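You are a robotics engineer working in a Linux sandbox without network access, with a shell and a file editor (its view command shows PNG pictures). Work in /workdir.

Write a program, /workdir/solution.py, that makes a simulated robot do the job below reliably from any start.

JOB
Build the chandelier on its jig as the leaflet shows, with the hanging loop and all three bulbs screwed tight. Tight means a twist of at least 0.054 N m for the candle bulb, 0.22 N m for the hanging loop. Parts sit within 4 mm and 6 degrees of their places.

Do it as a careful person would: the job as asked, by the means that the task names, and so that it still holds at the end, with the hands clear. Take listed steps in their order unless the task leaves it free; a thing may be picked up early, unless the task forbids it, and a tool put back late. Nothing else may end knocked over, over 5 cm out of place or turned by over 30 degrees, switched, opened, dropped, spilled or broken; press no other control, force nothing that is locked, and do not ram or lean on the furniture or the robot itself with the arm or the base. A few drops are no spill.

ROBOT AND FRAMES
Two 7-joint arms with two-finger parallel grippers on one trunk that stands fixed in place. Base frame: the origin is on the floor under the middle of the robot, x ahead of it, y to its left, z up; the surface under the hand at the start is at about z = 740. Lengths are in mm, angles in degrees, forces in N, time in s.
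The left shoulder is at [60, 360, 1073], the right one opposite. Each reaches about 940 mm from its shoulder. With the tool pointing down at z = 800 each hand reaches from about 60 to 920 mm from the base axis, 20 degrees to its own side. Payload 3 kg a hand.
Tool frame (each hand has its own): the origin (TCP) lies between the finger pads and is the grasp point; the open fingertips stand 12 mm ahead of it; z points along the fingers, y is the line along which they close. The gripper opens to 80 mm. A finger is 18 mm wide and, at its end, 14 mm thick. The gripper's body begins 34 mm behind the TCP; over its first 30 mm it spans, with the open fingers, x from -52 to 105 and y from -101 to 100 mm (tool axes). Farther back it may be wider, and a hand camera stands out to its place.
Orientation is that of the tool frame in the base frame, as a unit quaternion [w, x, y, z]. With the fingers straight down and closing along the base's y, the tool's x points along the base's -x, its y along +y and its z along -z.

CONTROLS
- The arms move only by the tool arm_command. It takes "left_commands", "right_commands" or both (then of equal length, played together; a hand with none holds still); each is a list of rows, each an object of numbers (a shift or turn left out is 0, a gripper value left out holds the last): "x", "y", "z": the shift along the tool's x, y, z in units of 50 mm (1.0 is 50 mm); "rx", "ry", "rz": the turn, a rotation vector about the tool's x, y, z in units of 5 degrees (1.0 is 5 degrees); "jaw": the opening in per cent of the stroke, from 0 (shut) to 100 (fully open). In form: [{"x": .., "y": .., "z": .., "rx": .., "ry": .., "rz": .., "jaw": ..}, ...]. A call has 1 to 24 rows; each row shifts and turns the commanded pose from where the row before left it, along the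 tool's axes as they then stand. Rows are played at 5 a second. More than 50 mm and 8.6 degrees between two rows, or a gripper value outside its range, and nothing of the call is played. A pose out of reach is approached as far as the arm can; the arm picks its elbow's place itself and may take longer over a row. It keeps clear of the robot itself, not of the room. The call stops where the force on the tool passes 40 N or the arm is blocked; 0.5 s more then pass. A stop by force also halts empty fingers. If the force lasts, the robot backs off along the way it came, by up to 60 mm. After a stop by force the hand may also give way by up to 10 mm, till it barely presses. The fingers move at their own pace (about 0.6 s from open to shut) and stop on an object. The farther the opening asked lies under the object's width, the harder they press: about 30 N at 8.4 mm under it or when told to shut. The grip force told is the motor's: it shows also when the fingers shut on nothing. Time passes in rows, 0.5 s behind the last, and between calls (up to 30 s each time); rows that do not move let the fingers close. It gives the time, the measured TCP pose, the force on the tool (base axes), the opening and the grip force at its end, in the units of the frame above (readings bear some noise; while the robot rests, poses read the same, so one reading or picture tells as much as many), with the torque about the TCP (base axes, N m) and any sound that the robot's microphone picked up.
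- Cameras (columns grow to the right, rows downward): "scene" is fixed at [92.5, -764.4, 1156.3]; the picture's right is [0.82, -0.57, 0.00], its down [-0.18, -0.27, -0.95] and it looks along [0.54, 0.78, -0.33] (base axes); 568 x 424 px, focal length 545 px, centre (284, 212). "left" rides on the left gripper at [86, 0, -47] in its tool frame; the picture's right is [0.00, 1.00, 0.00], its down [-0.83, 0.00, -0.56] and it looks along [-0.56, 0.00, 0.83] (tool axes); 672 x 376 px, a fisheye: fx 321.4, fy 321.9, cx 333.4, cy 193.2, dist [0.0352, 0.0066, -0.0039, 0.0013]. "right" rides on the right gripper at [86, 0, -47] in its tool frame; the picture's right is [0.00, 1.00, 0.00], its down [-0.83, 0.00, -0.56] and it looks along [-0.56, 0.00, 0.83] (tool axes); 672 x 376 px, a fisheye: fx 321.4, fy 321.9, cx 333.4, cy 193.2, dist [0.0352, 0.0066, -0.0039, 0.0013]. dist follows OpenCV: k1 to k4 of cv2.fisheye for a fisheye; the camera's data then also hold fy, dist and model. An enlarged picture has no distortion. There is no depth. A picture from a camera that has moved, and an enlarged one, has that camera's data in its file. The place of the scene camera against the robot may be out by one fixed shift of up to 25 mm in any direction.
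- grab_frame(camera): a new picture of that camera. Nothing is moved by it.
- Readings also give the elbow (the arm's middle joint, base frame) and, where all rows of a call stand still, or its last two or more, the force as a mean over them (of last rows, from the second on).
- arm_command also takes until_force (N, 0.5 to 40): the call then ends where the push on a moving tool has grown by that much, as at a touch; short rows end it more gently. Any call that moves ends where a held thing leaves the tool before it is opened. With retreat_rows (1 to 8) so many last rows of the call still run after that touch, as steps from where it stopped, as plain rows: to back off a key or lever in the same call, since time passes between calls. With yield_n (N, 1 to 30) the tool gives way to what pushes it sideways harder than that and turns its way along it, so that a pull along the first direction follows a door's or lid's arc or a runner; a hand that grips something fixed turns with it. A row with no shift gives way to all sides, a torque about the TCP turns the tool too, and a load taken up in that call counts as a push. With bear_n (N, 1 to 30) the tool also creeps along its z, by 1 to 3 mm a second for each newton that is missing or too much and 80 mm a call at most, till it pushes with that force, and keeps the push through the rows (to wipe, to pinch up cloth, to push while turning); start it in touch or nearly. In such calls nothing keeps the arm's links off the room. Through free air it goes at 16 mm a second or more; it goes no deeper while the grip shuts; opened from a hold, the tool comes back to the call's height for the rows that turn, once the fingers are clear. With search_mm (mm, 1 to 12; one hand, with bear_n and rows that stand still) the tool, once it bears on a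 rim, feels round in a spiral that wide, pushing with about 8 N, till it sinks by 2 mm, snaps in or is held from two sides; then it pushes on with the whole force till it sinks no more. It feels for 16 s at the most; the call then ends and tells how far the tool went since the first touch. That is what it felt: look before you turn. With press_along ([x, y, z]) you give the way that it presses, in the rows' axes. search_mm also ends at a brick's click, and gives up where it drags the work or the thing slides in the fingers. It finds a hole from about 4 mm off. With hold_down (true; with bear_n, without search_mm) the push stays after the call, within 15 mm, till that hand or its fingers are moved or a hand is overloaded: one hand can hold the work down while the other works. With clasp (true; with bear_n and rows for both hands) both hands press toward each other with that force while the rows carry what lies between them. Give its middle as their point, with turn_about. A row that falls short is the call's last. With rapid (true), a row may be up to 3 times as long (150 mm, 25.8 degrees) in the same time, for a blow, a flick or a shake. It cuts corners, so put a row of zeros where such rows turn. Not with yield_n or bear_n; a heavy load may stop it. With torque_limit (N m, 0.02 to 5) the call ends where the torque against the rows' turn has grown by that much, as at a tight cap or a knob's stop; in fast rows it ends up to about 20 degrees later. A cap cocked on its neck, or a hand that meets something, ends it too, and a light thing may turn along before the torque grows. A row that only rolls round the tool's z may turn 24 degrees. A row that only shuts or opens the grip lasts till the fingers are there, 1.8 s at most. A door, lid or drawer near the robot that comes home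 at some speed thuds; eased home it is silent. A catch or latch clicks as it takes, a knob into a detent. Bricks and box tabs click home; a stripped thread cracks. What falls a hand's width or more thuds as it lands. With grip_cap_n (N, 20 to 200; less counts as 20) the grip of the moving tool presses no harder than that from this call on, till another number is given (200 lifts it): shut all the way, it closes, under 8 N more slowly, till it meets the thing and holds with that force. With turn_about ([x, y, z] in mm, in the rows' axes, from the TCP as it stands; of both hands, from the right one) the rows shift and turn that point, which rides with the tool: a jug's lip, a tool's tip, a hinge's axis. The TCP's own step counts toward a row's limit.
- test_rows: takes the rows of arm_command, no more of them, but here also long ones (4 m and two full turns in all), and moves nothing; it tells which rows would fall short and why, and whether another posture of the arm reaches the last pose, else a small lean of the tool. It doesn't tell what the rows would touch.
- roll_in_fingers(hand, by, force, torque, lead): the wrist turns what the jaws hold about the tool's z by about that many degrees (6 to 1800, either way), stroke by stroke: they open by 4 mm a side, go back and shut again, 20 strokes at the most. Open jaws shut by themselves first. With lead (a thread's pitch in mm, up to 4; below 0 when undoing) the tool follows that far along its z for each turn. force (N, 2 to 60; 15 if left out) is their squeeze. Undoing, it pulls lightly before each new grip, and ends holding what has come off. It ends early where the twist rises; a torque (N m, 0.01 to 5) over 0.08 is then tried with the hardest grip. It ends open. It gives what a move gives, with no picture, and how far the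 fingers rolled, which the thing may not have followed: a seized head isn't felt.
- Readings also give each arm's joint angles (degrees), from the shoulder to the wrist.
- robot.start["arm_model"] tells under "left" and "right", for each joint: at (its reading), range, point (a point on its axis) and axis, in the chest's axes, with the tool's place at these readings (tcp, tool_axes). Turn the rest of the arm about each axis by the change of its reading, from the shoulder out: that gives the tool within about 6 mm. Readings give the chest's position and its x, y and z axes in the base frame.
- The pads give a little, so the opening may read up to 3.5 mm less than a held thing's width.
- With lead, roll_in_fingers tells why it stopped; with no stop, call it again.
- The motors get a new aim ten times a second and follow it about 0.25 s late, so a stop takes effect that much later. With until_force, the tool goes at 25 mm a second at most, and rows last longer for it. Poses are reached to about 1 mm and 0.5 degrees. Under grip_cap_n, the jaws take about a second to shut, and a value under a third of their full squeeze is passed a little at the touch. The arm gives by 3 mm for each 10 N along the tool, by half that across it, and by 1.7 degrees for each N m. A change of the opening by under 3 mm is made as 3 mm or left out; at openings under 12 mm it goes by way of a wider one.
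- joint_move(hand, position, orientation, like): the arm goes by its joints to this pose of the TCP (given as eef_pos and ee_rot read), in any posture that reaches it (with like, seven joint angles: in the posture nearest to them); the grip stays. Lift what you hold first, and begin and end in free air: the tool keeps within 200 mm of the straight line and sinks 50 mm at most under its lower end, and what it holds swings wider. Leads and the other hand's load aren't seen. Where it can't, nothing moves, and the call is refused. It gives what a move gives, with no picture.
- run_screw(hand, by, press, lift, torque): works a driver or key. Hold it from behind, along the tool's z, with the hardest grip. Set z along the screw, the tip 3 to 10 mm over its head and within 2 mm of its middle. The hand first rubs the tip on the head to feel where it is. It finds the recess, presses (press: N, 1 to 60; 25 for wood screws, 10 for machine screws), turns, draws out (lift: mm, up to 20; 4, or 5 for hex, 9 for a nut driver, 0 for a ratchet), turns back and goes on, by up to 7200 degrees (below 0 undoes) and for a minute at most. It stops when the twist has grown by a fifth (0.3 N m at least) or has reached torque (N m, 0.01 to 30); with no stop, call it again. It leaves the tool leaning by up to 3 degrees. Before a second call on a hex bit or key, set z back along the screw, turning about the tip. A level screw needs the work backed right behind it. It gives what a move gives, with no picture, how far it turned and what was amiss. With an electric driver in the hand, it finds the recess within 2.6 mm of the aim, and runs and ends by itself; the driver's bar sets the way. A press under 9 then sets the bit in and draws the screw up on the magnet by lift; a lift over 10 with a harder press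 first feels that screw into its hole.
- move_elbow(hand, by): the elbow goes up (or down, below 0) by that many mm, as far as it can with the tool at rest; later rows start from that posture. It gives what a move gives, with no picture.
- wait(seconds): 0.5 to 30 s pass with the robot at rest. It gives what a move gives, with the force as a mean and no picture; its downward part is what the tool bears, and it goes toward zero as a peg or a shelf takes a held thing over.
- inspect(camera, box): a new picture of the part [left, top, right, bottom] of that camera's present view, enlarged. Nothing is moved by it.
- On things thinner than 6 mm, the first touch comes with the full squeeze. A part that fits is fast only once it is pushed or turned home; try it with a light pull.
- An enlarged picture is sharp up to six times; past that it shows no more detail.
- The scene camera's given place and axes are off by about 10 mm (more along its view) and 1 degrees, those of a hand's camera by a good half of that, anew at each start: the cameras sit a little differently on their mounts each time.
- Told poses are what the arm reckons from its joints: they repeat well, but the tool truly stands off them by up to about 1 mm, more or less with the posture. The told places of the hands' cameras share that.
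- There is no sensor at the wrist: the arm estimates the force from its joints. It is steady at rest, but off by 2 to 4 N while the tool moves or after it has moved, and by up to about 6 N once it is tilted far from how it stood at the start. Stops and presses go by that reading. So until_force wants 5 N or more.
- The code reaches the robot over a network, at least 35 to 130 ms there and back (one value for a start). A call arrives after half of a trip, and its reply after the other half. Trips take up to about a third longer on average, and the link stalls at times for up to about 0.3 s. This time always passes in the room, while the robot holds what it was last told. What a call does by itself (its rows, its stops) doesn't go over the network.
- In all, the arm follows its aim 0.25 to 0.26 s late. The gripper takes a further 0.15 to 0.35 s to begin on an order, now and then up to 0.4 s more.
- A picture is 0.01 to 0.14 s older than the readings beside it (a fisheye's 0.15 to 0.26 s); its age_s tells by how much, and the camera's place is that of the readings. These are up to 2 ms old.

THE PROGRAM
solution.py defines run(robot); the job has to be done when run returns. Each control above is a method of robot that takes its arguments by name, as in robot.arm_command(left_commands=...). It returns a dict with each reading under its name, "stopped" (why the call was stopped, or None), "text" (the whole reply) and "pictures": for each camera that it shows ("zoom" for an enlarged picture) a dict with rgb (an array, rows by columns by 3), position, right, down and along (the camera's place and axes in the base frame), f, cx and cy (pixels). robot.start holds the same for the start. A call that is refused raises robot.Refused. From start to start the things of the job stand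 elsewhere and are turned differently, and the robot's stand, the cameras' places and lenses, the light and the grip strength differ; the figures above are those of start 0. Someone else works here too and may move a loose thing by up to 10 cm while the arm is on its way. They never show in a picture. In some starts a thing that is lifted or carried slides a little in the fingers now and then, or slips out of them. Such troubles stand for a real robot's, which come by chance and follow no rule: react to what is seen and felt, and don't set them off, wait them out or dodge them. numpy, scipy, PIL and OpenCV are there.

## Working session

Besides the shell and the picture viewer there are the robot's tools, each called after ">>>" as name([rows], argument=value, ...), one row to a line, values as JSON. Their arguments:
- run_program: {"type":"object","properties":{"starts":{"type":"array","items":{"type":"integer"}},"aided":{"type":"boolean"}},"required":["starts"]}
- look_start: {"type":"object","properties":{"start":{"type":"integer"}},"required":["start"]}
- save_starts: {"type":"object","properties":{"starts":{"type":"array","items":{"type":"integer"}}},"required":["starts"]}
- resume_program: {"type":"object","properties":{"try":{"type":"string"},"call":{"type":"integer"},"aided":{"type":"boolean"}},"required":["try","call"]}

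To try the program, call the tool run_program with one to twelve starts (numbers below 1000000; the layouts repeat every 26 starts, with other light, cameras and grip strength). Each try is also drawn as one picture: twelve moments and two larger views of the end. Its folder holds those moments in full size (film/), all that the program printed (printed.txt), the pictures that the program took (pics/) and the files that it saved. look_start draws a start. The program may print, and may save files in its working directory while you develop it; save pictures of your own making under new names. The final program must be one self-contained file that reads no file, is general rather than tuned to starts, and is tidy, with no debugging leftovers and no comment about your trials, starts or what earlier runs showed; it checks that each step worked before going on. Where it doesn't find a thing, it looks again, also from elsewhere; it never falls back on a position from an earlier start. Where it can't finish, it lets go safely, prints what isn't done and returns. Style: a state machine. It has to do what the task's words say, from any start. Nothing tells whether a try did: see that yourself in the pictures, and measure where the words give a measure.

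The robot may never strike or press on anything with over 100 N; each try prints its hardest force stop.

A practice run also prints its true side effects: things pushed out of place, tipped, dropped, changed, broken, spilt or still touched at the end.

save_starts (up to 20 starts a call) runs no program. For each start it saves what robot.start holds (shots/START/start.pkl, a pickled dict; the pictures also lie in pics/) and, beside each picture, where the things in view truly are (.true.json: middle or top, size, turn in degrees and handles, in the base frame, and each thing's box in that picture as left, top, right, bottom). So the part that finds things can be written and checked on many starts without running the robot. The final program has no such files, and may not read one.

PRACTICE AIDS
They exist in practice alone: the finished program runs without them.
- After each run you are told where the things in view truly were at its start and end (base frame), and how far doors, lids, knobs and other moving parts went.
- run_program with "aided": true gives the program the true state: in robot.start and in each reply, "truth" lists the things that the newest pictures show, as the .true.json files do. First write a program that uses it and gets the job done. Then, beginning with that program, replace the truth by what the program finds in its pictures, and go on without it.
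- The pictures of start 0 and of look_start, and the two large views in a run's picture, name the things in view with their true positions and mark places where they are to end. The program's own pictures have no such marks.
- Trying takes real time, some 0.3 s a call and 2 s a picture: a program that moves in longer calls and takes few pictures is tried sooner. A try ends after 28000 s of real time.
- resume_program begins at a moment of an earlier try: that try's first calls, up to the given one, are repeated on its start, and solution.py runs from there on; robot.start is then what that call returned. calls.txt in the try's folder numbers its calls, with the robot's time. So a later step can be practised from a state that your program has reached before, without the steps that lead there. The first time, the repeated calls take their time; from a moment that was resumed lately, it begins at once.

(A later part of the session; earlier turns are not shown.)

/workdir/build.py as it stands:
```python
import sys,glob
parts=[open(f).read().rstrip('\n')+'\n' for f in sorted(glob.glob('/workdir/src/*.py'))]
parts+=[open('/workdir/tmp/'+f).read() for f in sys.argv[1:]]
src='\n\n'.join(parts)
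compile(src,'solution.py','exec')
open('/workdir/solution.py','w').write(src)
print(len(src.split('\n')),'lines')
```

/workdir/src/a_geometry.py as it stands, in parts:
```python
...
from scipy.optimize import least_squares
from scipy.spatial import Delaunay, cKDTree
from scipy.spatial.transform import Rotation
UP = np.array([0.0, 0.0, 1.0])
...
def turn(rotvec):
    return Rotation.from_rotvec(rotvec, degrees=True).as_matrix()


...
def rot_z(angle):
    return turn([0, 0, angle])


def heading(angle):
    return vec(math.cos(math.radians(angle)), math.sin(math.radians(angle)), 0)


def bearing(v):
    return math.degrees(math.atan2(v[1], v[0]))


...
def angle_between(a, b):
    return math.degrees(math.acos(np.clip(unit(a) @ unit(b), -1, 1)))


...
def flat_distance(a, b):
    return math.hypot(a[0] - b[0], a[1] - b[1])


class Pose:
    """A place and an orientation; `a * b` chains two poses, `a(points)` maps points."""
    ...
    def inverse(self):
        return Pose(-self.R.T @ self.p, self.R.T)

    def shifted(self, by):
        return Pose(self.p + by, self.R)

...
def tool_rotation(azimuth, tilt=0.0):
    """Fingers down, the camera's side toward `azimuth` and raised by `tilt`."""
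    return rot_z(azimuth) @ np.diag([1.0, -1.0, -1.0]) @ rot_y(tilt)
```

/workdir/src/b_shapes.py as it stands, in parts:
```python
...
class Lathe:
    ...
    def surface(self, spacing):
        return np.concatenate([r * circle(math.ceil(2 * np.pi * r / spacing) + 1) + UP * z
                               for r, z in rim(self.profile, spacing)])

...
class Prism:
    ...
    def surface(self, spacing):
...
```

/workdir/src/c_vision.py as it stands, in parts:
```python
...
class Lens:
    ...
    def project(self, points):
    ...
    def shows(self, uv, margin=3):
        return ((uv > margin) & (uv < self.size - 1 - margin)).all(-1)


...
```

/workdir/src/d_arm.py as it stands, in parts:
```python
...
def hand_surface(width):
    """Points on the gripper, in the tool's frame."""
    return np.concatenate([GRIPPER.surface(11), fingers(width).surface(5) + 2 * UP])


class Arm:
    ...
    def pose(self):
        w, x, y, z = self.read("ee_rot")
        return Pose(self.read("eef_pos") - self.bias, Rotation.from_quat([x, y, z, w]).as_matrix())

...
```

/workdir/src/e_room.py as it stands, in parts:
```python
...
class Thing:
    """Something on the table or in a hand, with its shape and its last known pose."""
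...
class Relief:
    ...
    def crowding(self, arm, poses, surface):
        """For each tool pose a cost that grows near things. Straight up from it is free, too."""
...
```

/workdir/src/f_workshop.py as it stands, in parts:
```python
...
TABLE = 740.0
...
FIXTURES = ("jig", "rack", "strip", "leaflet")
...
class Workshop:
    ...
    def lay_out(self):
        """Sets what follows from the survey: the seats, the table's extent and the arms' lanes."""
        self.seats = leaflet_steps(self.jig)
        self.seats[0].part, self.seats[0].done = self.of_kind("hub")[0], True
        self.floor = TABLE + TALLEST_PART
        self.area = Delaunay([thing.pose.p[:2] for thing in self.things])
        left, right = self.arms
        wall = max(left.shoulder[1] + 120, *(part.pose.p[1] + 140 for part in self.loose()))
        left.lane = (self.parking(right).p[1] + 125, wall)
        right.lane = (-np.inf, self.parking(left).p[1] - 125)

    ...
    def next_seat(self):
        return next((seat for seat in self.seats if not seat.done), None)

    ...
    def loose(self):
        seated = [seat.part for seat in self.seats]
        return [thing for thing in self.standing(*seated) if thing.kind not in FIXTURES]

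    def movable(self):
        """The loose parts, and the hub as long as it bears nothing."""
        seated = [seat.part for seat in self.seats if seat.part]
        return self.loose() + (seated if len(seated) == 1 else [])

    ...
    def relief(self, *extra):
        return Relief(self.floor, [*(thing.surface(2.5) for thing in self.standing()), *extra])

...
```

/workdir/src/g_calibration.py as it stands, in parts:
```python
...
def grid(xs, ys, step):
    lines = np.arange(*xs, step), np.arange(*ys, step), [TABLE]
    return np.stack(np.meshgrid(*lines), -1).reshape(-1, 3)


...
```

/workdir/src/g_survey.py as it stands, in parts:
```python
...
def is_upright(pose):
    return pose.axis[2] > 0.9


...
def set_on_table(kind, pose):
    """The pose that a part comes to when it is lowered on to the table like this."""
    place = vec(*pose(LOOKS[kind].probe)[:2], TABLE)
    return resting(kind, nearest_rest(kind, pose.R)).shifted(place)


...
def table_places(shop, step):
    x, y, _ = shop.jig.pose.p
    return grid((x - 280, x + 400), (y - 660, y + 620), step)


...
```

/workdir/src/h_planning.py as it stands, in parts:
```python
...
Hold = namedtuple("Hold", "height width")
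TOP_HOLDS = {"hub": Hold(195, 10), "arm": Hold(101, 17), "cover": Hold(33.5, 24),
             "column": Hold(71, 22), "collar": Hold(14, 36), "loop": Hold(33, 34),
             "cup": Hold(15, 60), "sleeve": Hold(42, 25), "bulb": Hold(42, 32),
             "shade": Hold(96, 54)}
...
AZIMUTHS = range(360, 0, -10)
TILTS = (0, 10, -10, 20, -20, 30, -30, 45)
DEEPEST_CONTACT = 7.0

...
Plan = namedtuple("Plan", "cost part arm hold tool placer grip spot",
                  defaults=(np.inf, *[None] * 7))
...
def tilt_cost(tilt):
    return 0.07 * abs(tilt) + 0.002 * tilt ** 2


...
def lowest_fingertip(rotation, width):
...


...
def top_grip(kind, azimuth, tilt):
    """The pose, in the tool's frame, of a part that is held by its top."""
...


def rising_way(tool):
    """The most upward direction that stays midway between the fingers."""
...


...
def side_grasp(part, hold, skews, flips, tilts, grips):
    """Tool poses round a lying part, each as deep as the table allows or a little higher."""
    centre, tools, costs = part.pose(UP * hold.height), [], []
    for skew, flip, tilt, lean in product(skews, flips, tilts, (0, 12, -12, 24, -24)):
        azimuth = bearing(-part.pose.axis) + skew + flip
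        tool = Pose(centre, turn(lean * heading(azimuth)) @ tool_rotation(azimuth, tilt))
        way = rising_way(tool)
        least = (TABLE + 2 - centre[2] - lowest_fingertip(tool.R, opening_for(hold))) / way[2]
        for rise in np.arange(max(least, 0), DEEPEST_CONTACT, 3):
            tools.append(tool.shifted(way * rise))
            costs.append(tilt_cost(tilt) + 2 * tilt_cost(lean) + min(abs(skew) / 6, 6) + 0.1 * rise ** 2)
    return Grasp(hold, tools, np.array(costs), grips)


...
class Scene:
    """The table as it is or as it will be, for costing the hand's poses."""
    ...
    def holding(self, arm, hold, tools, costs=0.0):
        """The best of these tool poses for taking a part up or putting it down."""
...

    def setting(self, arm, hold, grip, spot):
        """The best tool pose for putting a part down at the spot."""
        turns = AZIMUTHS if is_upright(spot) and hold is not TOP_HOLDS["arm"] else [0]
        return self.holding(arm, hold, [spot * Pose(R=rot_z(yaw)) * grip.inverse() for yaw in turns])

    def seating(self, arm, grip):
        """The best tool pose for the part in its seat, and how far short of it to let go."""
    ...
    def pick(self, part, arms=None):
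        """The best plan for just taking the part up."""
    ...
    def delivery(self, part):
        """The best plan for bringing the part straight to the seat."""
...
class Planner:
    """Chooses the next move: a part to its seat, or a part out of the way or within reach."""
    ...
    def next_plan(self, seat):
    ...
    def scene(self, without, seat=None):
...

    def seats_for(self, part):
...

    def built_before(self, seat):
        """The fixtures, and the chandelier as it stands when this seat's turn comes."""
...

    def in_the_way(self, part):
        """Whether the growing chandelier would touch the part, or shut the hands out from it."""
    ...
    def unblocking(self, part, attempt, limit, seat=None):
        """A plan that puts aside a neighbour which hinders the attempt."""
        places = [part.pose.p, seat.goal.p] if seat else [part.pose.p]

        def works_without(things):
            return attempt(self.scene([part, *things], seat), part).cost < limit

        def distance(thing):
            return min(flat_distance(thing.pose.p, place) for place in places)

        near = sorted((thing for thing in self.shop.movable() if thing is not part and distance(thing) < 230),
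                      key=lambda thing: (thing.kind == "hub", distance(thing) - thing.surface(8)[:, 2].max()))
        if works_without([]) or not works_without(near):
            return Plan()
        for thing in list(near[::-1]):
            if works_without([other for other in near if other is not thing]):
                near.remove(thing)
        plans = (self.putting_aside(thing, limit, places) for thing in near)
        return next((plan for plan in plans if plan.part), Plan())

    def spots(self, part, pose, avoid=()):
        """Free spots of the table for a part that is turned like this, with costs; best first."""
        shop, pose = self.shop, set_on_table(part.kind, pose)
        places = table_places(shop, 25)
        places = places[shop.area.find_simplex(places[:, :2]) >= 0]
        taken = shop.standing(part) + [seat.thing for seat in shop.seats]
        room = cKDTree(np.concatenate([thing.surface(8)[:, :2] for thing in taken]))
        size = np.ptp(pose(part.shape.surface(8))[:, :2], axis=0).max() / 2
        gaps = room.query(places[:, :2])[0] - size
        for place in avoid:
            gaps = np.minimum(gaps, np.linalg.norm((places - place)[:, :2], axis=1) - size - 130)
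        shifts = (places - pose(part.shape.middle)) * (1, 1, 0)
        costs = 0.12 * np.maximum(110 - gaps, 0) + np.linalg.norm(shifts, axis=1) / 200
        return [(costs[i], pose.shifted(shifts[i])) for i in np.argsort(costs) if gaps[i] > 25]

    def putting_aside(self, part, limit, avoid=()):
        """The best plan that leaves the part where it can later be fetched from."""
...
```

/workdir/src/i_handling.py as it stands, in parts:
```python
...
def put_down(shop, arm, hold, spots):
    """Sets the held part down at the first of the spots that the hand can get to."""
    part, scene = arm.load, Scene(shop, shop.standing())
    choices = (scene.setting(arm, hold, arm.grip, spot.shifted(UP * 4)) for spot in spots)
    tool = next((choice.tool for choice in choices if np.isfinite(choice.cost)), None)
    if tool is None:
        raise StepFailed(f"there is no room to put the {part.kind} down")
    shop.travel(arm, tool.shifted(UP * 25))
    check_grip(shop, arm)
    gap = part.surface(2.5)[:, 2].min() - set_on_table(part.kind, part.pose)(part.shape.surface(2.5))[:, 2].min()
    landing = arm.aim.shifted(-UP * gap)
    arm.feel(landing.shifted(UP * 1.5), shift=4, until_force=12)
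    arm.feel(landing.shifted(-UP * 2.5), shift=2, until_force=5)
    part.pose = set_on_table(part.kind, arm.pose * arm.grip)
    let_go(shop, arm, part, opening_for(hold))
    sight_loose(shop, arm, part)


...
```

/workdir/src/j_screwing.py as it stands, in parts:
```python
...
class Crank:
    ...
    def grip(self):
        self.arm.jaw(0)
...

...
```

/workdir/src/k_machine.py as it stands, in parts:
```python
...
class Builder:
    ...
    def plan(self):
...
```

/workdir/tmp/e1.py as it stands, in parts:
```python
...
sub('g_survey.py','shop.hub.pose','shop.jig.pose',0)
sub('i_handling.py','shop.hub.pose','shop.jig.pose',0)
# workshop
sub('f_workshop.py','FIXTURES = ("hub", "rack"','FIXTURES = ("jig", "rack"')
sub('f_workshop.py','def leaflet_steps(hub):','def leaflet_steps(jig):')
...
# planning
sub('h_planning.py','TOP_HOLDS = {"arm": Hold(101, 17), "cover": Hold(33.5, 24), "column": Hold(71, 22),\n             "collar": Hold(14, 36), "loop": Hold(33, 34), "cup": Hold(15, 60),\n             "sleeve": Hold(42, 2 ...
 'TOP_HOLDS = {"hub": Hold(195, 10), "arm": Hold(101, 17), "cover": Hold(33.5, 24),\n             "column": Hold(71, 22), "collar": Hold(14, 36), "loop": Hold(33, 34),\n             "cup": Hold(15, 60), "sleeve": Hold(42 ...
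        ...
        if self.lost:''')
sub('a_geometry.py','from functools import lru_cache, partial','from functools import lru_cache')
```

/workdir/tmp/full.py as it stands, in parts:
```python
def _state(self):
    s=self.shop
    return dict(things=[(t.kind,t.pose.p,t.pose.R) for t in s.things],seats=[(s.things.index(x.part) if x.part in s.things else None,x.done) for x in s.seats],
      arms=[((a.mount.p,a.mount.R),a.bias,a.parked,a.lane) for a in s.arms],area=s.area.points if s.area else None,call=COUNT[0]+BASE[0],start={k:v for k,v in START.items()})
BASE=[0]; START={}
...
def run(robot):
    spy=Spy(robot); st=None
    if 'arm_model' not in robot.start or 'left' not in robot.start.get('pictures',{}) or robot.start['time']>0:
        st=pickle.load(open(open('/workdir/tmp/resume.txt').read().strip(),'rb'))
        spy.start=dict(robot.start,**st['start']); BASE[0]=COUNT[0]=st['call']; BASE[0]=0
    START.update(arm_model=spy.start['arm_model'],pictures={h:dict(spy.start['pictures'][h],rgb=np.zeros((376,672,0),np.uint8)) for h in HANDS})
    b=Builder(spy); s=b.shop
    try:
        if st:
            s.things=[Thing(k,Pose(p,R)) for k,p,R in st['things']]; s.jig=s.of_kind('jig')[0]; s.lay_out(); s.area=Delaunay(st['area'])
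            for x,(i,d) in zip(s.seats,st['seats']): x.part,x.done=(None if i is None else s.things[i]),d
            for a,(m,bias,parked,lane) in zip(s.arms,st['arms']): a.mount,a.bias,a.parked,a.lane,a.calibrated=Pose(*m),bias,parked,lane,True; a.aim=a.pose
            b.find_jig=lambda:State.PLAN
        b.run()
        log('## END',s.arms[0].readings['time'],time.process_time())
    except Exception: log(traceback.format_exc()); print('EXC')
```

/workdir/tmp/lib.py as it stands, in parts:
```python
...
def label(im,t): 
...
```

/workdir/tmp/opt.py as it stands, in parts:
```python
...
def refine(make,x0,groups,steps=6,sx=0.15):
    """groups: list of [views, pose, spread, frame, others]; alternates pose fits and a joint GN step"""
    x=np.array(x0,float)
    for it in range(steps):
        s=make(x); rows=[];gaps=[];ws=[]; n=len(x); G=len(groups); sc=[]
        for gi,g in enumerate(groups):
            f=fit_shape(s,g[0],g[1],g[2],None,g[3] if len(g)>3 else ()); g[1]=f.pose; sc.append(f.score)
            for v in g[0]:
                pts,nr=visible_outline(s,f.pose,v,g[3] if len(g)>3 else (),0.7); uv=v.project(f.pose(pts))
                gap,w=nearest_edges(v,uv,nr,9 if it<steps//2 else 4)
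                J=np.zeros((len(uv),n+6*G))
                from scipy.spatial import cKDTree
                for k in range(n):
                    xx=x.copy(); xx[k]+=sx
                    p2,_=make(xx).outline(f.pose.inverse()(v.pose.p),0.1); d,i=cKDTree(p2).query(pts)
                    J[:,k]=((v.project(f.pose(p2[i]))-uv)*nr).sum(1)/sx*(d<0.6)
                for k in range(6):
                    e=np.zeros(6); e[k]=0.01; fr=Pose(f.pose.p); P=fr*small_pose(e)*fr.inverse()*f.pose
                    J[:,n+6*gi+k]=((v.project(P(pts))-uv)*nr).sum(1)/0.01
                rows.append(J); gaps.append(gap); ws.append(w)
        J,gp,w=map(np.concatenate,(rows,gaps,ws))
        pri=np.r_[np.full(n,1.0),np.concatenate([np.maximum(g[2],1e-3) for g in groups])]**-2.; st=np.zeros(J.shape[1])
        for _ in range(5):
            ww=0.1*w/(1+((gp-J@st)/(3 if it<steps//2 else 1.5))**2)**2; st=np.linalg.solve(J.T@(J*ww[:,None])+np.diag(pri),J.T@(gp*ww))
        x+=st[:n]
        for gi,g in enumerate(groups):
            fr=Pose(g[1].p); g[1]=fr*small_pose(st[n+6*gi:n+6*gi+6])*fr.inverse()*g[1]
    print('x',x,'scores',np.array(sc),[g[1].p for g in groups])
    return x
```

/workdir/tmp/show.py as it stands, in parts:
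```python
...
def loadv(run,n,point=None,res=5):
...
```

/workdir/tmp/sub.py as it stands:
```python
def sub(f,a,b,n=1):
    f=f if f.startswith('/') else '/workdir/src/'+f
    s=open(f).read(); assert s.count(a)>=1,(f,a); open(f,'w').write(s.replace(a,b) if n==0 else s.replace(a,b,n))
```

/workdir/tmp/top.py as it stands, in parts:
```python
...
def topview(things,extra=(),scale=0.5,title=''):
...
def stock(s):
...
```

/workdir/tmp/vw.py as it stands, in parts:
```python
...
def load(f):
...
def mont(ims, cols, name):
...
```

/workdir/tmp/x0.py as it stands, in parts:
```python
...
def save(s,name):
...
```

View /workdir/tmp/a.png

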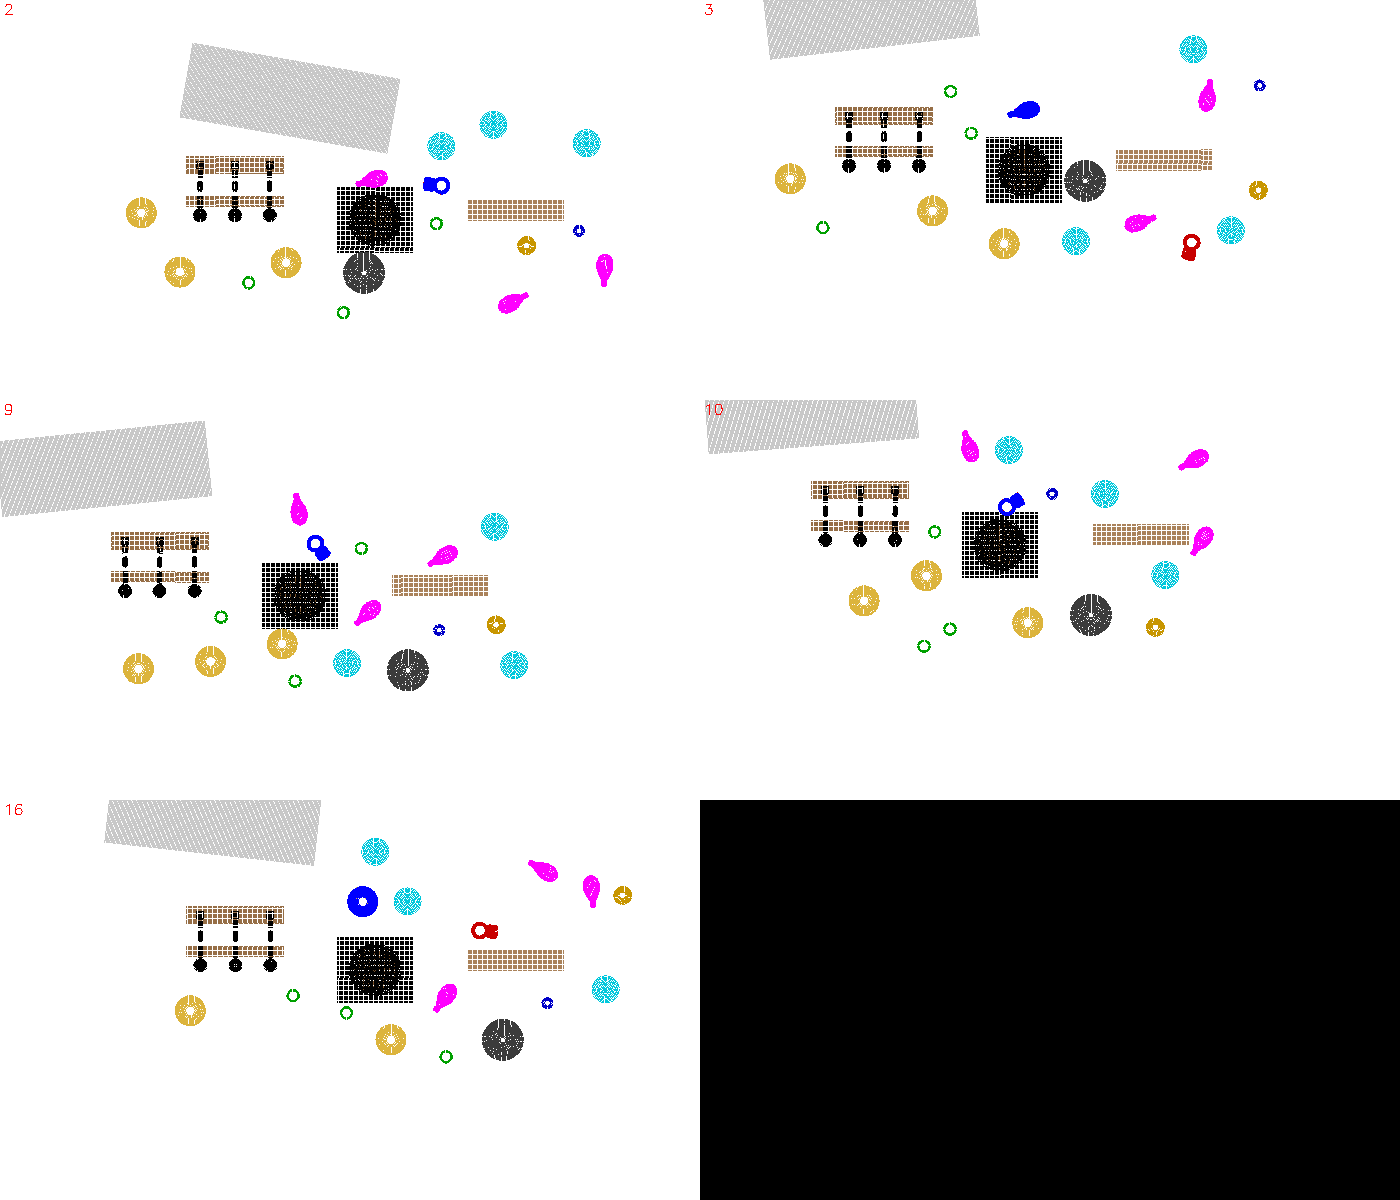

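```bash
cd /workdir; ls runs | grep -E "start(9|10)$"; python3 - <<'E'
import json,glob
for s in range(26):
    got={}
    for f in glob.glob('/workdir/shots/%d/**/*.true.json'%s,recursive=True):
        d=json.load(open(f)); d=d['things'] if isinstance(d,dict) else d
        for t in d:
            if 'loop' in t['name']: got[t['name']]={k:t[k] for k in t if k in('centre','yaw','tilt','size')}
    print(s,got)
E
ls runs/022_start10 | head -60 | tr '\n' ' '; grep "fit loop" runs/022_start10/dev.txt | head
```

```text
008_start10
021_start10
022_start10
022_start9
0 {}
1 {}
2 {}
3 {}
4 {}
5 {}
6 {}
7 {}
8 {}
9 {}
10 {}
11 {}
12 {}
13 {}
14 {}
15 {}
16 {}
17 {}
18 {}
19 {}
20 {}
21 {}
22 {}
23 {}
24 {}
25 {}
calls_dev.txt dev.txt fits.pkl pics printed.txt solution.py v0001.pkl v0007.pkl v0008.pkl v0012.pkl v0013.pkl v0017.pkl v0018.pkl v0022.pkl v0023.pkl v0027.pkl v0028.pkl v0032.pkl v0033.pkl v0037.pkl v0038.pkl v0044.pkl v0048.pkl v0052.pkl v0056.pkl v0060.pkl v0067.pkl v0068.pkl v0072.pkl v0073.pkl v0077.pkl v0078.pkl v0082.pkl v0083.pkl v0087.pkl v0088.pkl v0092.pkl v0093.pkl v0097.pkl v0098.pkl v0104.pkl v0108.pkl v0112.pkl v0116.pkl v0120.pkl 
```

```bash
cd /workdir/tmp; cat > t10.py <<'E'
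from show import *
import os
ims=[]
for run in ('022_start10','022_start9'):
    F=pickle.load(open('/workdir/runs/%s/fits.pkl'%run,'rb'))
    s=int(run.split('start')[1]); L=[Pose(p,R) for k,p,R in pickle.load(open('stock%d.pkl'%s,'rb')) if k=='loop'][0]
    cand=[]
    for f in sorted(glob.glob('/workdir/runs/%s/v*.pkl'%run)):
        n=int(f[-8:-4]); v=loadv(run,n); c=L(UP*20); uv=v.project(c)
        if v.shows(uv,10) and n>40: cand.append((np.linalg.norm(v.pose.p-c)/v.f,n))
    print(run,[(round(a,2),n) for a,n in sorted(cand)[:6]],[ (f[3][0],f[4]) for f in F if f[0]=='loop'])
    for _,n in sorted(cand)[:3]:
        v=loadv(run,n); uv=v.project(L(UP*20)); r=70*v.f/np.linalg.norm(v.pose.p-L.p)
        M=np.array([[250/r,0,250-uv[0]*250/r],[0,250/r,250-uv[1]*250/r]])
        im=cv2.warpAffine((255*(v.rgb/255.)**0.7).astype(np.uint8),M,(500,500),flags=cv2.INTER_CUBIC); ims.append(label(im,'%s %d'%(run,n)))
mont(ims,3,'a.png')
E
python3 t10.py
```

```text
022_start10 [(np.float64(0.34), 97), (np.float64(0.35), 87), (np.float64(0.38), 92), (np.float64(0.4), 67), (np.float64(0.41), 77), (np.float64(0.47), 82)] []
022_start9 [(np.float64(0.34), 97), (np.float64(0.34), 87), (np.float64(0.36), 77), (np.float64(0.39), 92), (np.float64(0.4), 67), (np.float64(0.48), 82)] []
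```

View /workdir/tmp/a.png

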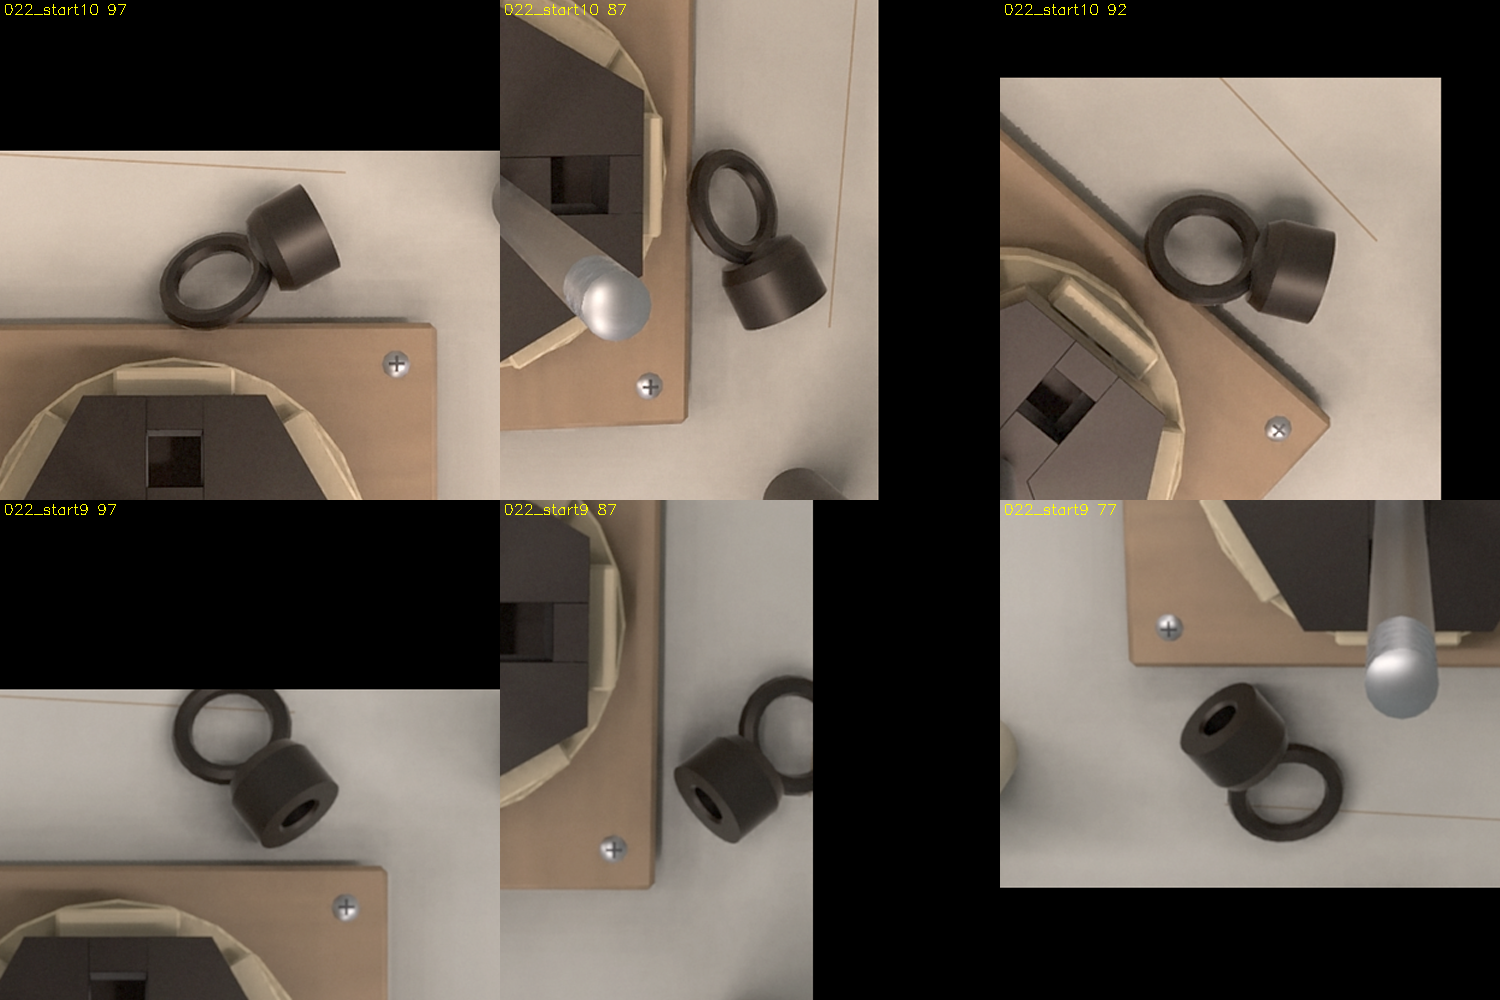

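```bash
cd /workdir/tmp; cat > t11.py <<'E'
from top import *
class Fake: start=pickle.load(open('../shots/0/start.pkl','rb'))
def setup(s):
    shop=Workshop(Fake); shop.things=stock(s); shop.jig=shop.things[0]; shop.lay_out(); return shop
for s,xy in ((9,(686,50)),(10,(803,58)),(2,(632,-151))):
    shop=setup(s); P=Planner(shop); part=min(shop.loose(),key=lambda t:flat_distance(t.pose.p,xy)); hub=shop.seats[0].part
    print(s,part.pose.p,part.pose.R)
    for name,wo in (('all',[]),('nohub',[hub]),('noloose',shop.loose()),('nohub noloose',[hub]+shop.loose())):
      sc=P.scene([part]+wo); res=[]
      for hold,skews in ((Hold(7,26),(0,15,-15)),(Hold(33,34),(0,15,-15,30,-30))):
        for gap in (18,10):
          centre=part.pose(UP*hold.height); T=[];I=[]
          for skew,flip,tilt,lean in product(skews,(0,180),(0,15,-15,30,-30),(0,6,-6,12,-12,18,-18,24,-24)):
            az=bearing(-part.pose.axis)+skew+flip
            tool=Pose(centre,turn(lean*heading(az))@tool_rotation(az,tilt)); way=rising_way(tool)
            least=(TABLE+1.5-centre[2]-lowest_fingertip(tool.R,hold.width+gap))/way[2]
            for rise in np.arange(max(least,0),9.5,1.5): T.append(tool.shifted(way*rise)); I.append((hold.height,gap,skew,flip,tilt,lean,round(rise,1)))
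          for a in shop.arms:
            c=sc.relief.crowding(a,T,hand_surface(hold.width+gap)) if T else []
            res+=[(round(float(x+0.1*i[-1]**2+abs(i[2])/6+tilt_cost(i[4])+2*tilt_cost(i[5])),1),a.name[0],*map(float,i)) for x,i in zip(c,I) if np.isfinite(x)]
      print('  ',name,len(res),sorted(res)[:3],[r for r in sorted(res) if r[3]==18][:1])
E
python3 t11.py
```

```text
9 [686.56  50.38 755.39] [[-0.25 -0.57  0.78]
 [-0.13  0.82  0.56]
 [-0.96  0.03 -0.28]]
   all 16 [(18.0, 'l', 7.0, 10.0, 0.0, 0.0, 15.0, -12.0, 8.6), (18.0, 'l', 7.0, 10.0, 0.0, 180.0, -15.0, 12.0, 8.6), (51.5, 'l', 33.0, 10.0, 0.0, 0.0, 15.0, 0.0, 9.4)] [(51.5, 'l', 33.0, 18.0, 0.0, 0.0, 15.0, 0.0, 9.4)]
   nohub 84 [(11.1, 'l', 33.0, 10.0, 0.0, 0.0, 0.0, 0.0, 7.3), (11.1, 'l', 33.0, 10.0, 0.0, 180.0, 0.0, 0.0, 7.3), (11.1, 'l', 33.0, 18.0, 0.0, 0.0, 0.0, 0.0, 7.3)] [(11.1, 'l', 33.0, 18.0, 0.0, 0.0, 0.0, 0.0, 7.3)]
   noloose 28 [(18.0, 'l', 7.0, 10.0, 0.0, 0.0, 15.0, -12.0, 8.6), (18.0, 'l', 7.0, 10.0, 0.0, 180.0, -15.0, 12.0, 8.6), (18.5, 'l', 33.0, 10.0, -30.0, 0.0, 15.0, 0.0, 9.4)] [(18.5, 'l', 33.0, 18.0, -30.0, 0.0, 15.0, 0.0, 9.4)]
   nohub noloose 162 [(10.1, 'l', 33.0, 10.0, -15.0, 0.0, 0.0, 0.0, 7.3), (10.1, 'l', 33.0, 10.0, -15.0, 180.0, 0.0, 0.0, 7.3), (10.1, 'l', 33.0, 18.0, -15.0, 0.0, 0.0, 0.0, 7.3)] [(10.1, 'l', 33.0, 18.0, -15.0, 0.0, 0.0, 0.0, 7.3)]
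10 [802.89  58.68 755.22] [[ 0.12 -0.85 -0.52]
 [-0.21 -0.53  0.82]
 [-0.97  0.01 -0.24]]
   all 0 [] []
   nohub 0 [] []
   noloose 0 [] []
   nohub noloose 2 [(53.9, 'l', 7.0, 10.0, 0.0, 180.0, -15.0, 12.0, 8.5), (55.5, 'l', 7.0, 18.0, 0.0, 180.0, -15.0, 12.0, 9.4)] [(55.5, 'l', 7.0, 18.0, 0.0, 180.0, -15.0, 12.0, 9.4)]
2 [ 632.03 -151.49  756.71] [[-0.01  1.   -0.1 ]
 [ 0.3  -0.09 -0.95]
 [-0.95 -0.03 -0.3 ]]
   all 0 [] []
   nohub 12 [(49.6, 'r', 7.0, 10.0, 15.0, 180.0, 30.0, 0.0, 5.0), (49.6, 'r', 7.0, 18.0, 15.0, 180.0, 30.0, 0.0, 5.0), (50.7, 'l', 7.0, 10.0, 15.0, 180.0, 30.0, 0.0, 5.0)] [(49.6, 'r', 7.0, 18.0, 15.0, 180.0, 30.0, 0.0, 5.0)]
   noloose 435 [(3.0, 'r', 7.0, 10.0, 0.0, 180.0, 0.0, 6.0, 2.2), (3.2, 'r', 7.0, 18.0, 0.0, 180.0, 0.0, 6.0, 2.6), (3.9, 'r', 7.0, 10.0, 0.0, 180.0, 0.0, 6.0, 3.7)] [(3.2, 'r', 7.0, 18.0, 0.0, 180.0, 0.0, 6.0, 2.6)]
   nohub noloose 996 [(1.4, 'r', 7.0, 10.0, 0.0, 180.0, 0.0, 0.0, 0.0), (1.4, 'r', 7.0, 18.0, 0.0, 180.0, 0.0, 0.0, 0.0), (1.6, 'r', 7.0, 10.0, 0.0, 180.0, 0.0, 0.0, 1.5)] [(1.4, 'r', 7.0, 18.0, 0.0, 180.0, 0.0, 0.0, 0.0)]
```

```bash
cd /workdir/tmp; python3 - <<'E'
from sub import sub
sub('h_planning.py','DEEPEST_CONTACT = 7.0','DEEPEST_CONTACT = 9.5')
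sub('h_planning.py','least = (TABLE + 2 - centre[2]','least = (TABLE + 1.5 - centre[2]')
sub('h_planning.py','''        near = sorted((thing for thing in self.shop.movable() if thing is not part and distance(thing) < 230),
                      key=lambda thing: (thing.kind == "hub", distance(thing) - thing.surface(8)[:, 2].max()))
        if works_without([]) or not works_without(near):
            return Plan()
        for thing in list(near[::-1]):
            if works_without([other for other in near if other is not thing]):
                near.remove(thing)
        plans = (self.putting_aside(thing, limit, places) for thing in near)
        return next((plan for plan in plans if plan.part), Plan())
''','''        near = sorted((thing for thing in self.shop.movable() if thing is not part and distance(thing) < 230),
                      key=lambda thing: (thing.kind == "hub", distance(thing) - thing.surface(8)[:, 2].max()))
        if works_without([]):
            return Plan()
        while works_without(near):
            needed = list(near)
            for thing in near[::-1]:
                if works_without([other for other in needed if other is not thing]):
                    needed.remove(thing)
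            for thing in needed:
                if (plan := self.putting_aside(thing, limit, places)).part:
                    return plan
                near.remove(thing)
        return Plan()
''')
E
(python3 p1.py 2 3  > a.txt &  python3 p1.py 9 10 16  > b.txt; wait); cat a.txt b.txt | cut -c1-420
```

```text
2 OK 12s worst 2 (hubL0:13) (bulbR12:42) hubL:1 armL:9 armL:2 armL:2 covR45:17 colR:3 colR:2 (shadeR0:10) (loopR19:25) looL:4 cupR10:5 cupL:3 cupL:4 sleR:1 sleL:2 sleR30:7 bulR:5 bulR:6 bulR:7 shaR:1 shaR:1 shaL:1
3 FAIL no hand can bring a bulb to its place [(array([769.52,  83.47, 760.82]), -75.55560447406002)] [597.36 159.51 869.5 ] (coverR0:22) (sleeveL10:11) armL:4 armL:2 armL:3 covR45:12 colR10:4 colR:2 looR12:7 cupL10:6 cupR:3 cupL:4 sleL10:3 sleL:1 sleL10:3 bulR:7 (shadeR20:12) bulR:7
9 OK 12s worst 2 (shadeR0:11) (cupL10:21) (sleeveR0:13) (loopL15:35) (bulbL12:25) (bulbR0:20) armL:2 armL:2 armL:2 covL45:12 colL:3 colR10:3 looR:4 cupL10:4 cupL:3 cupL20:5 sleL:2 sleL10:3 sleL30:7 bulR:4 bulL:6 (shadeL20:10) bulR24:19 shaL:2 shaR:2 shaR:1
10 FAIL no hand can bring a loop to its place [(array([802.89,  58.68, 755.22]), 122.1721569436084)] [710.   99.8 949.3] (cupL0:25) armL10:11 armL:2 armL:3 covL45:12 colR20:8 colR10:3
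16 OK 12s worst 1 (shadeR10:13) (hubL0:14) (cupR10:20) (bulbR0:19) (sleeveL0:15) (shadeR45:24) hubL:1 armL30:8 armL:2 armL:2 covR45:12 colR:3 colR:3 (loopR15:26) looR:4 cupR:7 cupL:3 cupR10:5 sleR10:4 sleL10:4 sleL30:6 (bulbR15:20) bulL:7 bulR:8 bulR:7 shaR10:3 shaR:1 shaR10:3
```

```bash
cd /workdir/tmp; cat > t12.py <<'E'
from top import *
class Fake: start=pickle.load(open('../shots/0/start.pkl','rb'))
def setup(s):
    shop=Workshop(Fake); shop.things=stock(s); shop.jig=shop.things[0]; shop.lay_out(); return shop
shop=setup(3); P=Planner(shop); part=min(shop.loose(),key=lambda t:flat_distance(t.pose.p,(769,83))); hub=shop.seats[0].part
for i in range(2):
    p=P.next_plan(shop.next_seat()); print(p.part.kind,p.part.pose.p,p.spot.p); p.part.pose=p.spot
print([(a.name,P.scene([part]).pick(part,[a])[0]) for a in shop.arms], P.in_the_way(part))
for a in shop.arms:
    q=P.scene([part]).pick(part,[a]); print(q.hold, q.tool and (bearing(q.tool.R[:,0]),angle_between(q.tool.axis,-UP)))
print(P.putting_aside(part,40).cost,P.putting_aside(part,120).cost,P.unblocking(part,Scene.pick,40).part)
print(len(P.spots(part,part.pose)))
mont([topview(shop.things)],1,'a.png')
E
python3 t12.py
```

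```text
cover [638.11 -70.6  739.83] [ 804.55 -182.77  740.  ]
sleeve [733.48 157.58 740.27] [579.29 367.23 740.  ]
[('left', np.float64(10.650884107996779)), ('right', inf)] True
Hold(height=6, width=11) (109.73309378603196, 26.673092939879584)
None None
inf inf None
32
```

```bash
cd /workdir/tmp; cat >> t12.py <<'E'
plan=P.scene([part]).pick(part); now=P.scene([part]); seat=P.seats_for(part)[-1]
waiting=[e.kind for e in shop.seats[shop.seats.index(seat):]]
others=[t for t in shop.loose() if t.kind in waiting and t is not part]
later=Scene(shop,P.built_before(seat)+others,seat)
print(part.pose.R,set_on_table('bulb',part.pose).R,part.pose.p,set_on_table('bulb',part.pose).p)
print([ (a.name,later.seating(a,top_grip('bulb',0,t)).cost) for a in shop.arms for t in (0,10)])
for cost,spot in P.spots(part,part.pose)[::4]:
    r=[]
    for yaw in range(0,360,30):
        turned=spot.turned(rot_z(yaw),spot(part.shape.middle))
        r.append('%.0f/%.0f'%(now.setting(plan.arm,plan.hold,plan.tool.inverse()*part.pose,turned).cost,later.delivery(Thing('bulb',turned)).cost))
    print(spot.p,' '.join(r))
E
python3 t12.py | tail -17
```

```text
None None
inf inf None
32
[[-0.03  0.97  0.25]
 [ 0.11  0.25 -0.96]
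 [-0.99 -0.   -0.11]] [[-0.02  0.97  0.25]
 [ 0.08  0.25 -0.96]
 [-1.    0.   -0.09]] [769.52  83.47 760.82] [769.5   83.56 760.04]
[('left', np.float64(5.7915535838351175)), ('left', np.float64(6.187102607778388)), ('right', np.float64(10.352537406643858)), ('right', np.float64(5.226008442615997))]
[871.59 -26.9  760.04] inf/inf inf/inf inf/22 inf/22 inf/14 inf/inf inf/inf inf/inf inf/inf inf/inf inf/inf inf/inf
[871.59  23.1  760.04] inf/inf inf/inf inf/inf inf/inf inf/inf inf/inf inf/inf inf/inf inf/inf inf/inf inf/inf inf/inf
[ 721.59 -376.9   760.04] inf/7 inf/7 inf/7 inf/7 inf/7 inf/7 inf/7 inf/7 inf/7 inf/9 inf/inf inf/8
[871.59  98.1  760.04] inf/inf inf/inf inf/inf inf/inf inf/inf inf/inf inf/inf inf/inf inf/inf inf/inf inf/inf inf/inf
[746.59 -51.9  760.04] inf/inf inf/inf inf/inf inf/11 inf/9 inf/10 inf/8 inf/10 inf/10 inf/17 inf/inf inf/inf
[771.59 -51.9  760.04] inf/inf inf/inf inf/18 inf/10 inf/10 inf/9 inf/9 inf/9 inf/11 inf/inf inf/inf inf/inf
[721.59 -51.9  760.04] inf/inf inf/inf inf/inf inf/20 inf/17 inf/11 inf/9 inf/8 inf/11 inf/11 inf/inf inf/inf
[846.59 323.1  760.04] inf/57 inf/13 inf/8 inf/8 inf/10 inf/55 inf/inf inf/22 inf/inf inf/inf inf/inf inf/inf
```

```bash
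cd /workdir/tmp; python3 - <<'E'
from top import *
import os
for s in range(26):
    if os.path.exists('stock%d.pkl'%s):
        T=stock(s); j=T[0].pose; P=j.inverse()(np.array([t.pose.p for t in T if t.kind not in FIXTURES]))
        print(s,j.p[:2],'%.1f'%bearing(j.R[:,0]),P.min(0)[:2].round(),P.max(0)[:2].round(), 'abs xmin %.0f'%min(t.pose.p[0] for t in T))
from PIL import Image
W=Image.new('RGB',(1420,1060))
for k,s in enumerate(range(1,26)):
    f=glob.glob('../shots/%d/pics/*scene.png'%s)[0]; W.paste(Image.open(f).resize((284,212)),((k%5)*284,(k//5)*212))
W.save('a.png')
E
```

```text
0 [559.52  49.76] 0.1 [-186. -414.] [198. 454.] abs xmin 373
1 [ 510.48 -100.04] 0.0 [-178. -493.] [177. 431.] abs xmin 332
2 [560.5 -49.9] 0.1 [-185. -458.] [189. 467.] abs xmin 375
3 [659.55  52.23] 0.1 [-176. -472.] [241. 467.] abs xmin 484
4 [608.8  49.6] -0.2 [-228. -453.] [202. 477.] abs xmin 381
5 [660.35   0.28] -0.1 [-200. -489.] [219. 394.] abs xmin 461
6 [610.1   -0.18] 0.1 [-181. -436.] [226. 350.] abs xmin 430
7 [ 509.96 -100.11] 0.1 [-167. -463.] [239. 370.] abs xmin 343
8 [609.3 100.1] 0.1 [-165. -482.] [149. 480.] abs xmin 444
9 [608.8 100.4] 0.0 [-171. -429.] [204. 349.] abs xmin 438
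10 [710.   99.8] -0.1 [-203. -385.] [228. 349.] abs xmin 507
11 [511.4 -98.4] 0.0 [-147. -424.] [240. 431.] abs xmin 364
12 [509.8 -49. ] 0.1 [-134. -424.] [260. 466.] abs xmin 375
13 [509.32  -0.54] -0.1 [-176. -452.] [295. 446.] abs xmin 334
15 [659.07 -49.37] 0.1 [-183. -408.] [206. 368.] abs xmin 476
16 [660.32 -50.49] 0.0 [-174. -495.] [236. 370.] abs xmin 486
20 [561.08   1.53] 0.4 [-173. -481.] [324. 355.] abs xmin 387
21 [ 459.15 -150.09] 0.1 [-194. -418.] [299. 436.] abs xmin 265
22 [561.31 101.48] 0.3 [-185. -509.] [293. 420.] abs xmin 377
```

View /workdir/tmp/a.png

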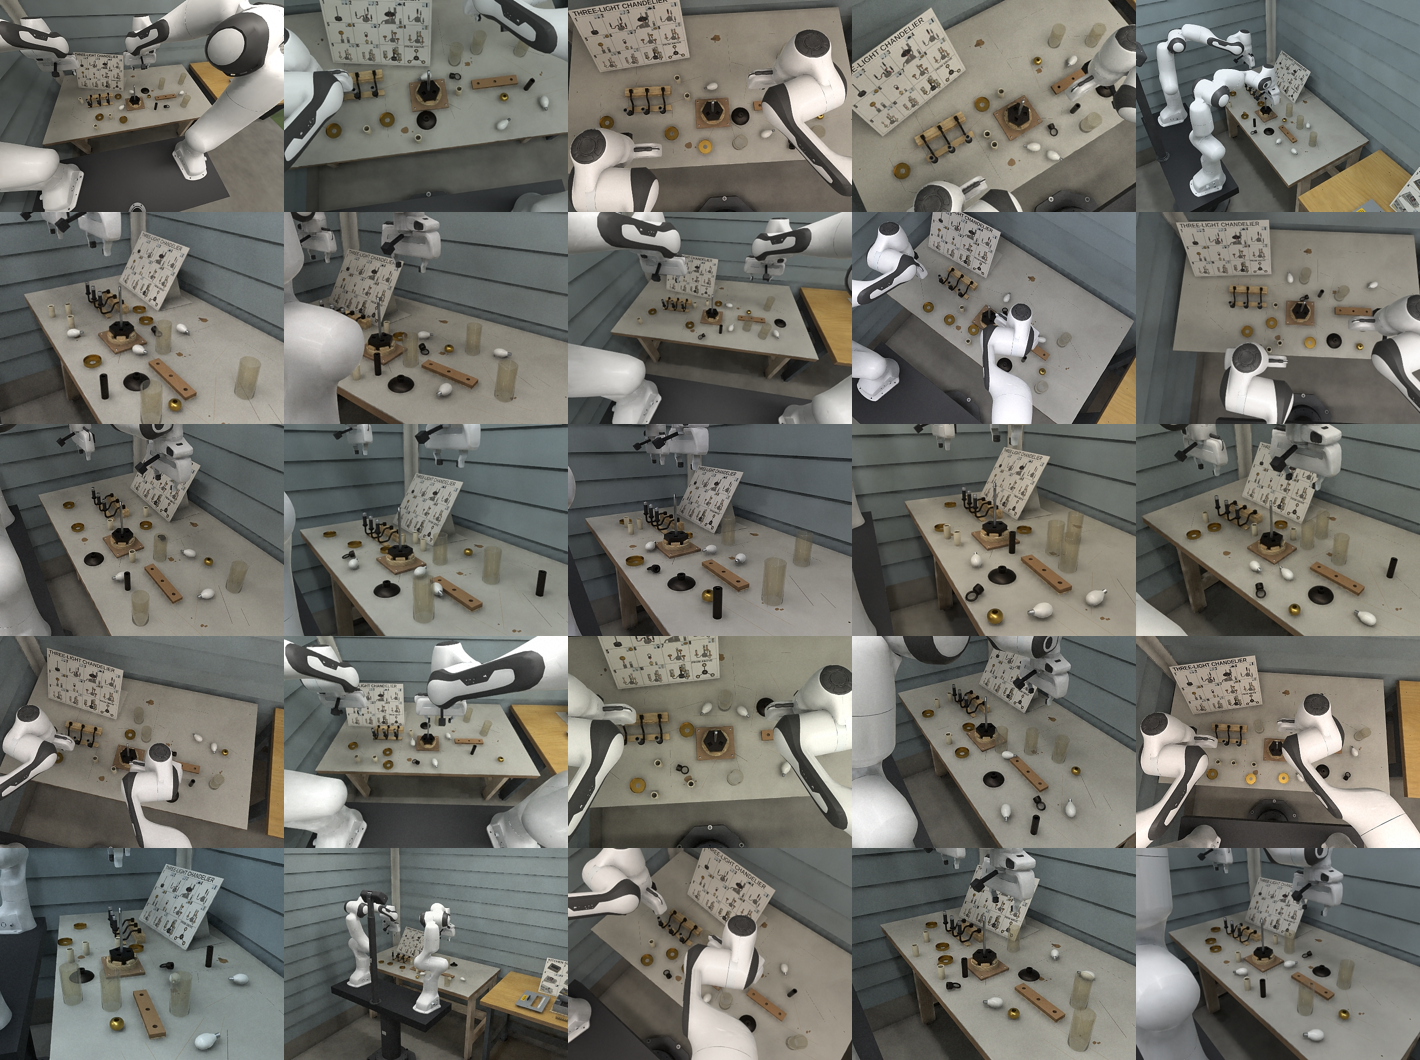

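```bash
cd /workdir/tmp; python3 - <<'E'
from sub import sub
sub('f_workshop.py','''        self.area = Delaunay([thing.pose.p[:2] for thing in self.things])
''','''        places = np.array([thing.pose.p[:2] for thing in self.things])
        self.area = np.c_[places.min(0) + 25, places.max(0) - 25]
''')
sub('a_geometry.py','import Delaunay, cKDTree','import cKDTree')
sub('h_planning.py','''        places = table_places(shop, 25)
        places = places[shop.area.find_simplex(places[:, :2]) >= 0]
''','''        places = grid(*shop.area, 25)
''')
sub('h_planning.py','''        """The best tool pose for putting a part down at the spot."""
        turns = AZIMUTHS if is_upright(spot) and hold is not TOP_HOLDS["arm"] else [0]
        return self.holding(arm, hold, [spot * Pose(R=rot_z(yaw)) * grip.inverse() for yaw in turns])''','''        """The best tool pose for having a part just over the spot."""
        turns = AZIMUTHS if is_upright(spot) and hold is not TOP_HOLDS["arm"] else [0]
        tools = [spot.shifted(UP * 3) * Pose(R=rot_z(yaw)) * grip.inverse() for yaw in turns]
        return self.holding(arm, hold, tools)''')
sub('i_handling.py','spot.shifted(UP * 4)) for spot in spots','spot) for spot in spots')
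sub('/workdir/tmp/full.py',"area=s.area.points if s.area else None","area=s.area")
sub('/workdir/tmp/full.py',"s.area=Delaunay(st['area'])","s.area=st['area']")
E
(python3 p1.py 2 3 6 0 1 4 5 7 8 11 > a.txt &  python3 p1.py 9 10 16 12 13 15 20 21 22 > b.txt; wait); cat a.txt b.txt | python3 -c "
import sys,re
for l in sys.stdin:
    w=l.split(); print(' '.join(w[:5]),' '.join(x for x in w[5:] if x.startswith('(') or (':' in x and int(x.split(':')[1])>14))[:300])"
```

```text
2 OK 13s worst 3 (hubL0:13) (bulbL12:40) covR45:17 (shadeR0:11) (loopR19:25)
3 OK 7s worst 1 (coverR0:22) (sleeveL10:10) (bulbL27:29) (shadeR20:11)
6 OK 11s worst 4 (loopR19:28) (shadeR0:7) (bulbR15:17)
0 OK 6s worst 1 (loopR0:12) (shadeR0:10)
1 OK 8s worst 2 (bulbL0:17) (bulbR15:23)
4 OK 23s worst 16 (loopR12:19) (sleeveL0:8) (sleeveR20:17) (bulbR12:14)
5 OK 7s worst 1 (coverR0:20) (shadeR0:5) (bulbR15:13)
7 OK 8s worst 3 (cupR20:14) (columnR0:11) (loopR12:23)
8 OK 12s worst 4 (cupL0:7) (cupL20:22) (bulbL0:26) (shadeR0:8) (bulbR0:13)
11 OK 7s worst 1 (cupR10:14) (sleeveR0:11) (sleeveR0:11)
9 OK 13s worst 2 (shadeR0:11) (cupL10:21) (sleeveR0:15) (loopL15:37) (bulbL12:25) (bulbR0:22) (shadeL30:12) bulR24:19
10 FAIL no hand can (cupL0:16)
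16 OK 14s worst 4 (shadeR10:13) (hubL0:11) (cupR10:19) (bulbR0:17) (sleeveL0:17) (shadeR45:23) (loopR30:26) (bulbR19:34)
12 OK 7s worst 2 (bulbR0:21) (sleeveR0:9) (loopL0:16) bulR12:22 bulL24:23
13 OK 31s worst 17 (bulbL30:24) (bulbR30:24)
15 OK 13s worst 6 (cupL20:17) (bulbR0:17) (shadeR0:15) (sleeveR20:16) (bulbL15:20)
20 OK 8s worst 1 (bulbR15:13) (sleeveR0:10) (shadeR0:9) (bulbR0:10)
21 OK 7s worst 1 (loopR12:9) (shadeR0:10)
22 OK 8s worst 2 (cupR0:8) (bulbR0:15) (shadeR10:13) (shadeR0:12) bulR24:24
```

```bash
cd /workdir; python3 build.py dev.py full.py
```

```text
2428 lines
```

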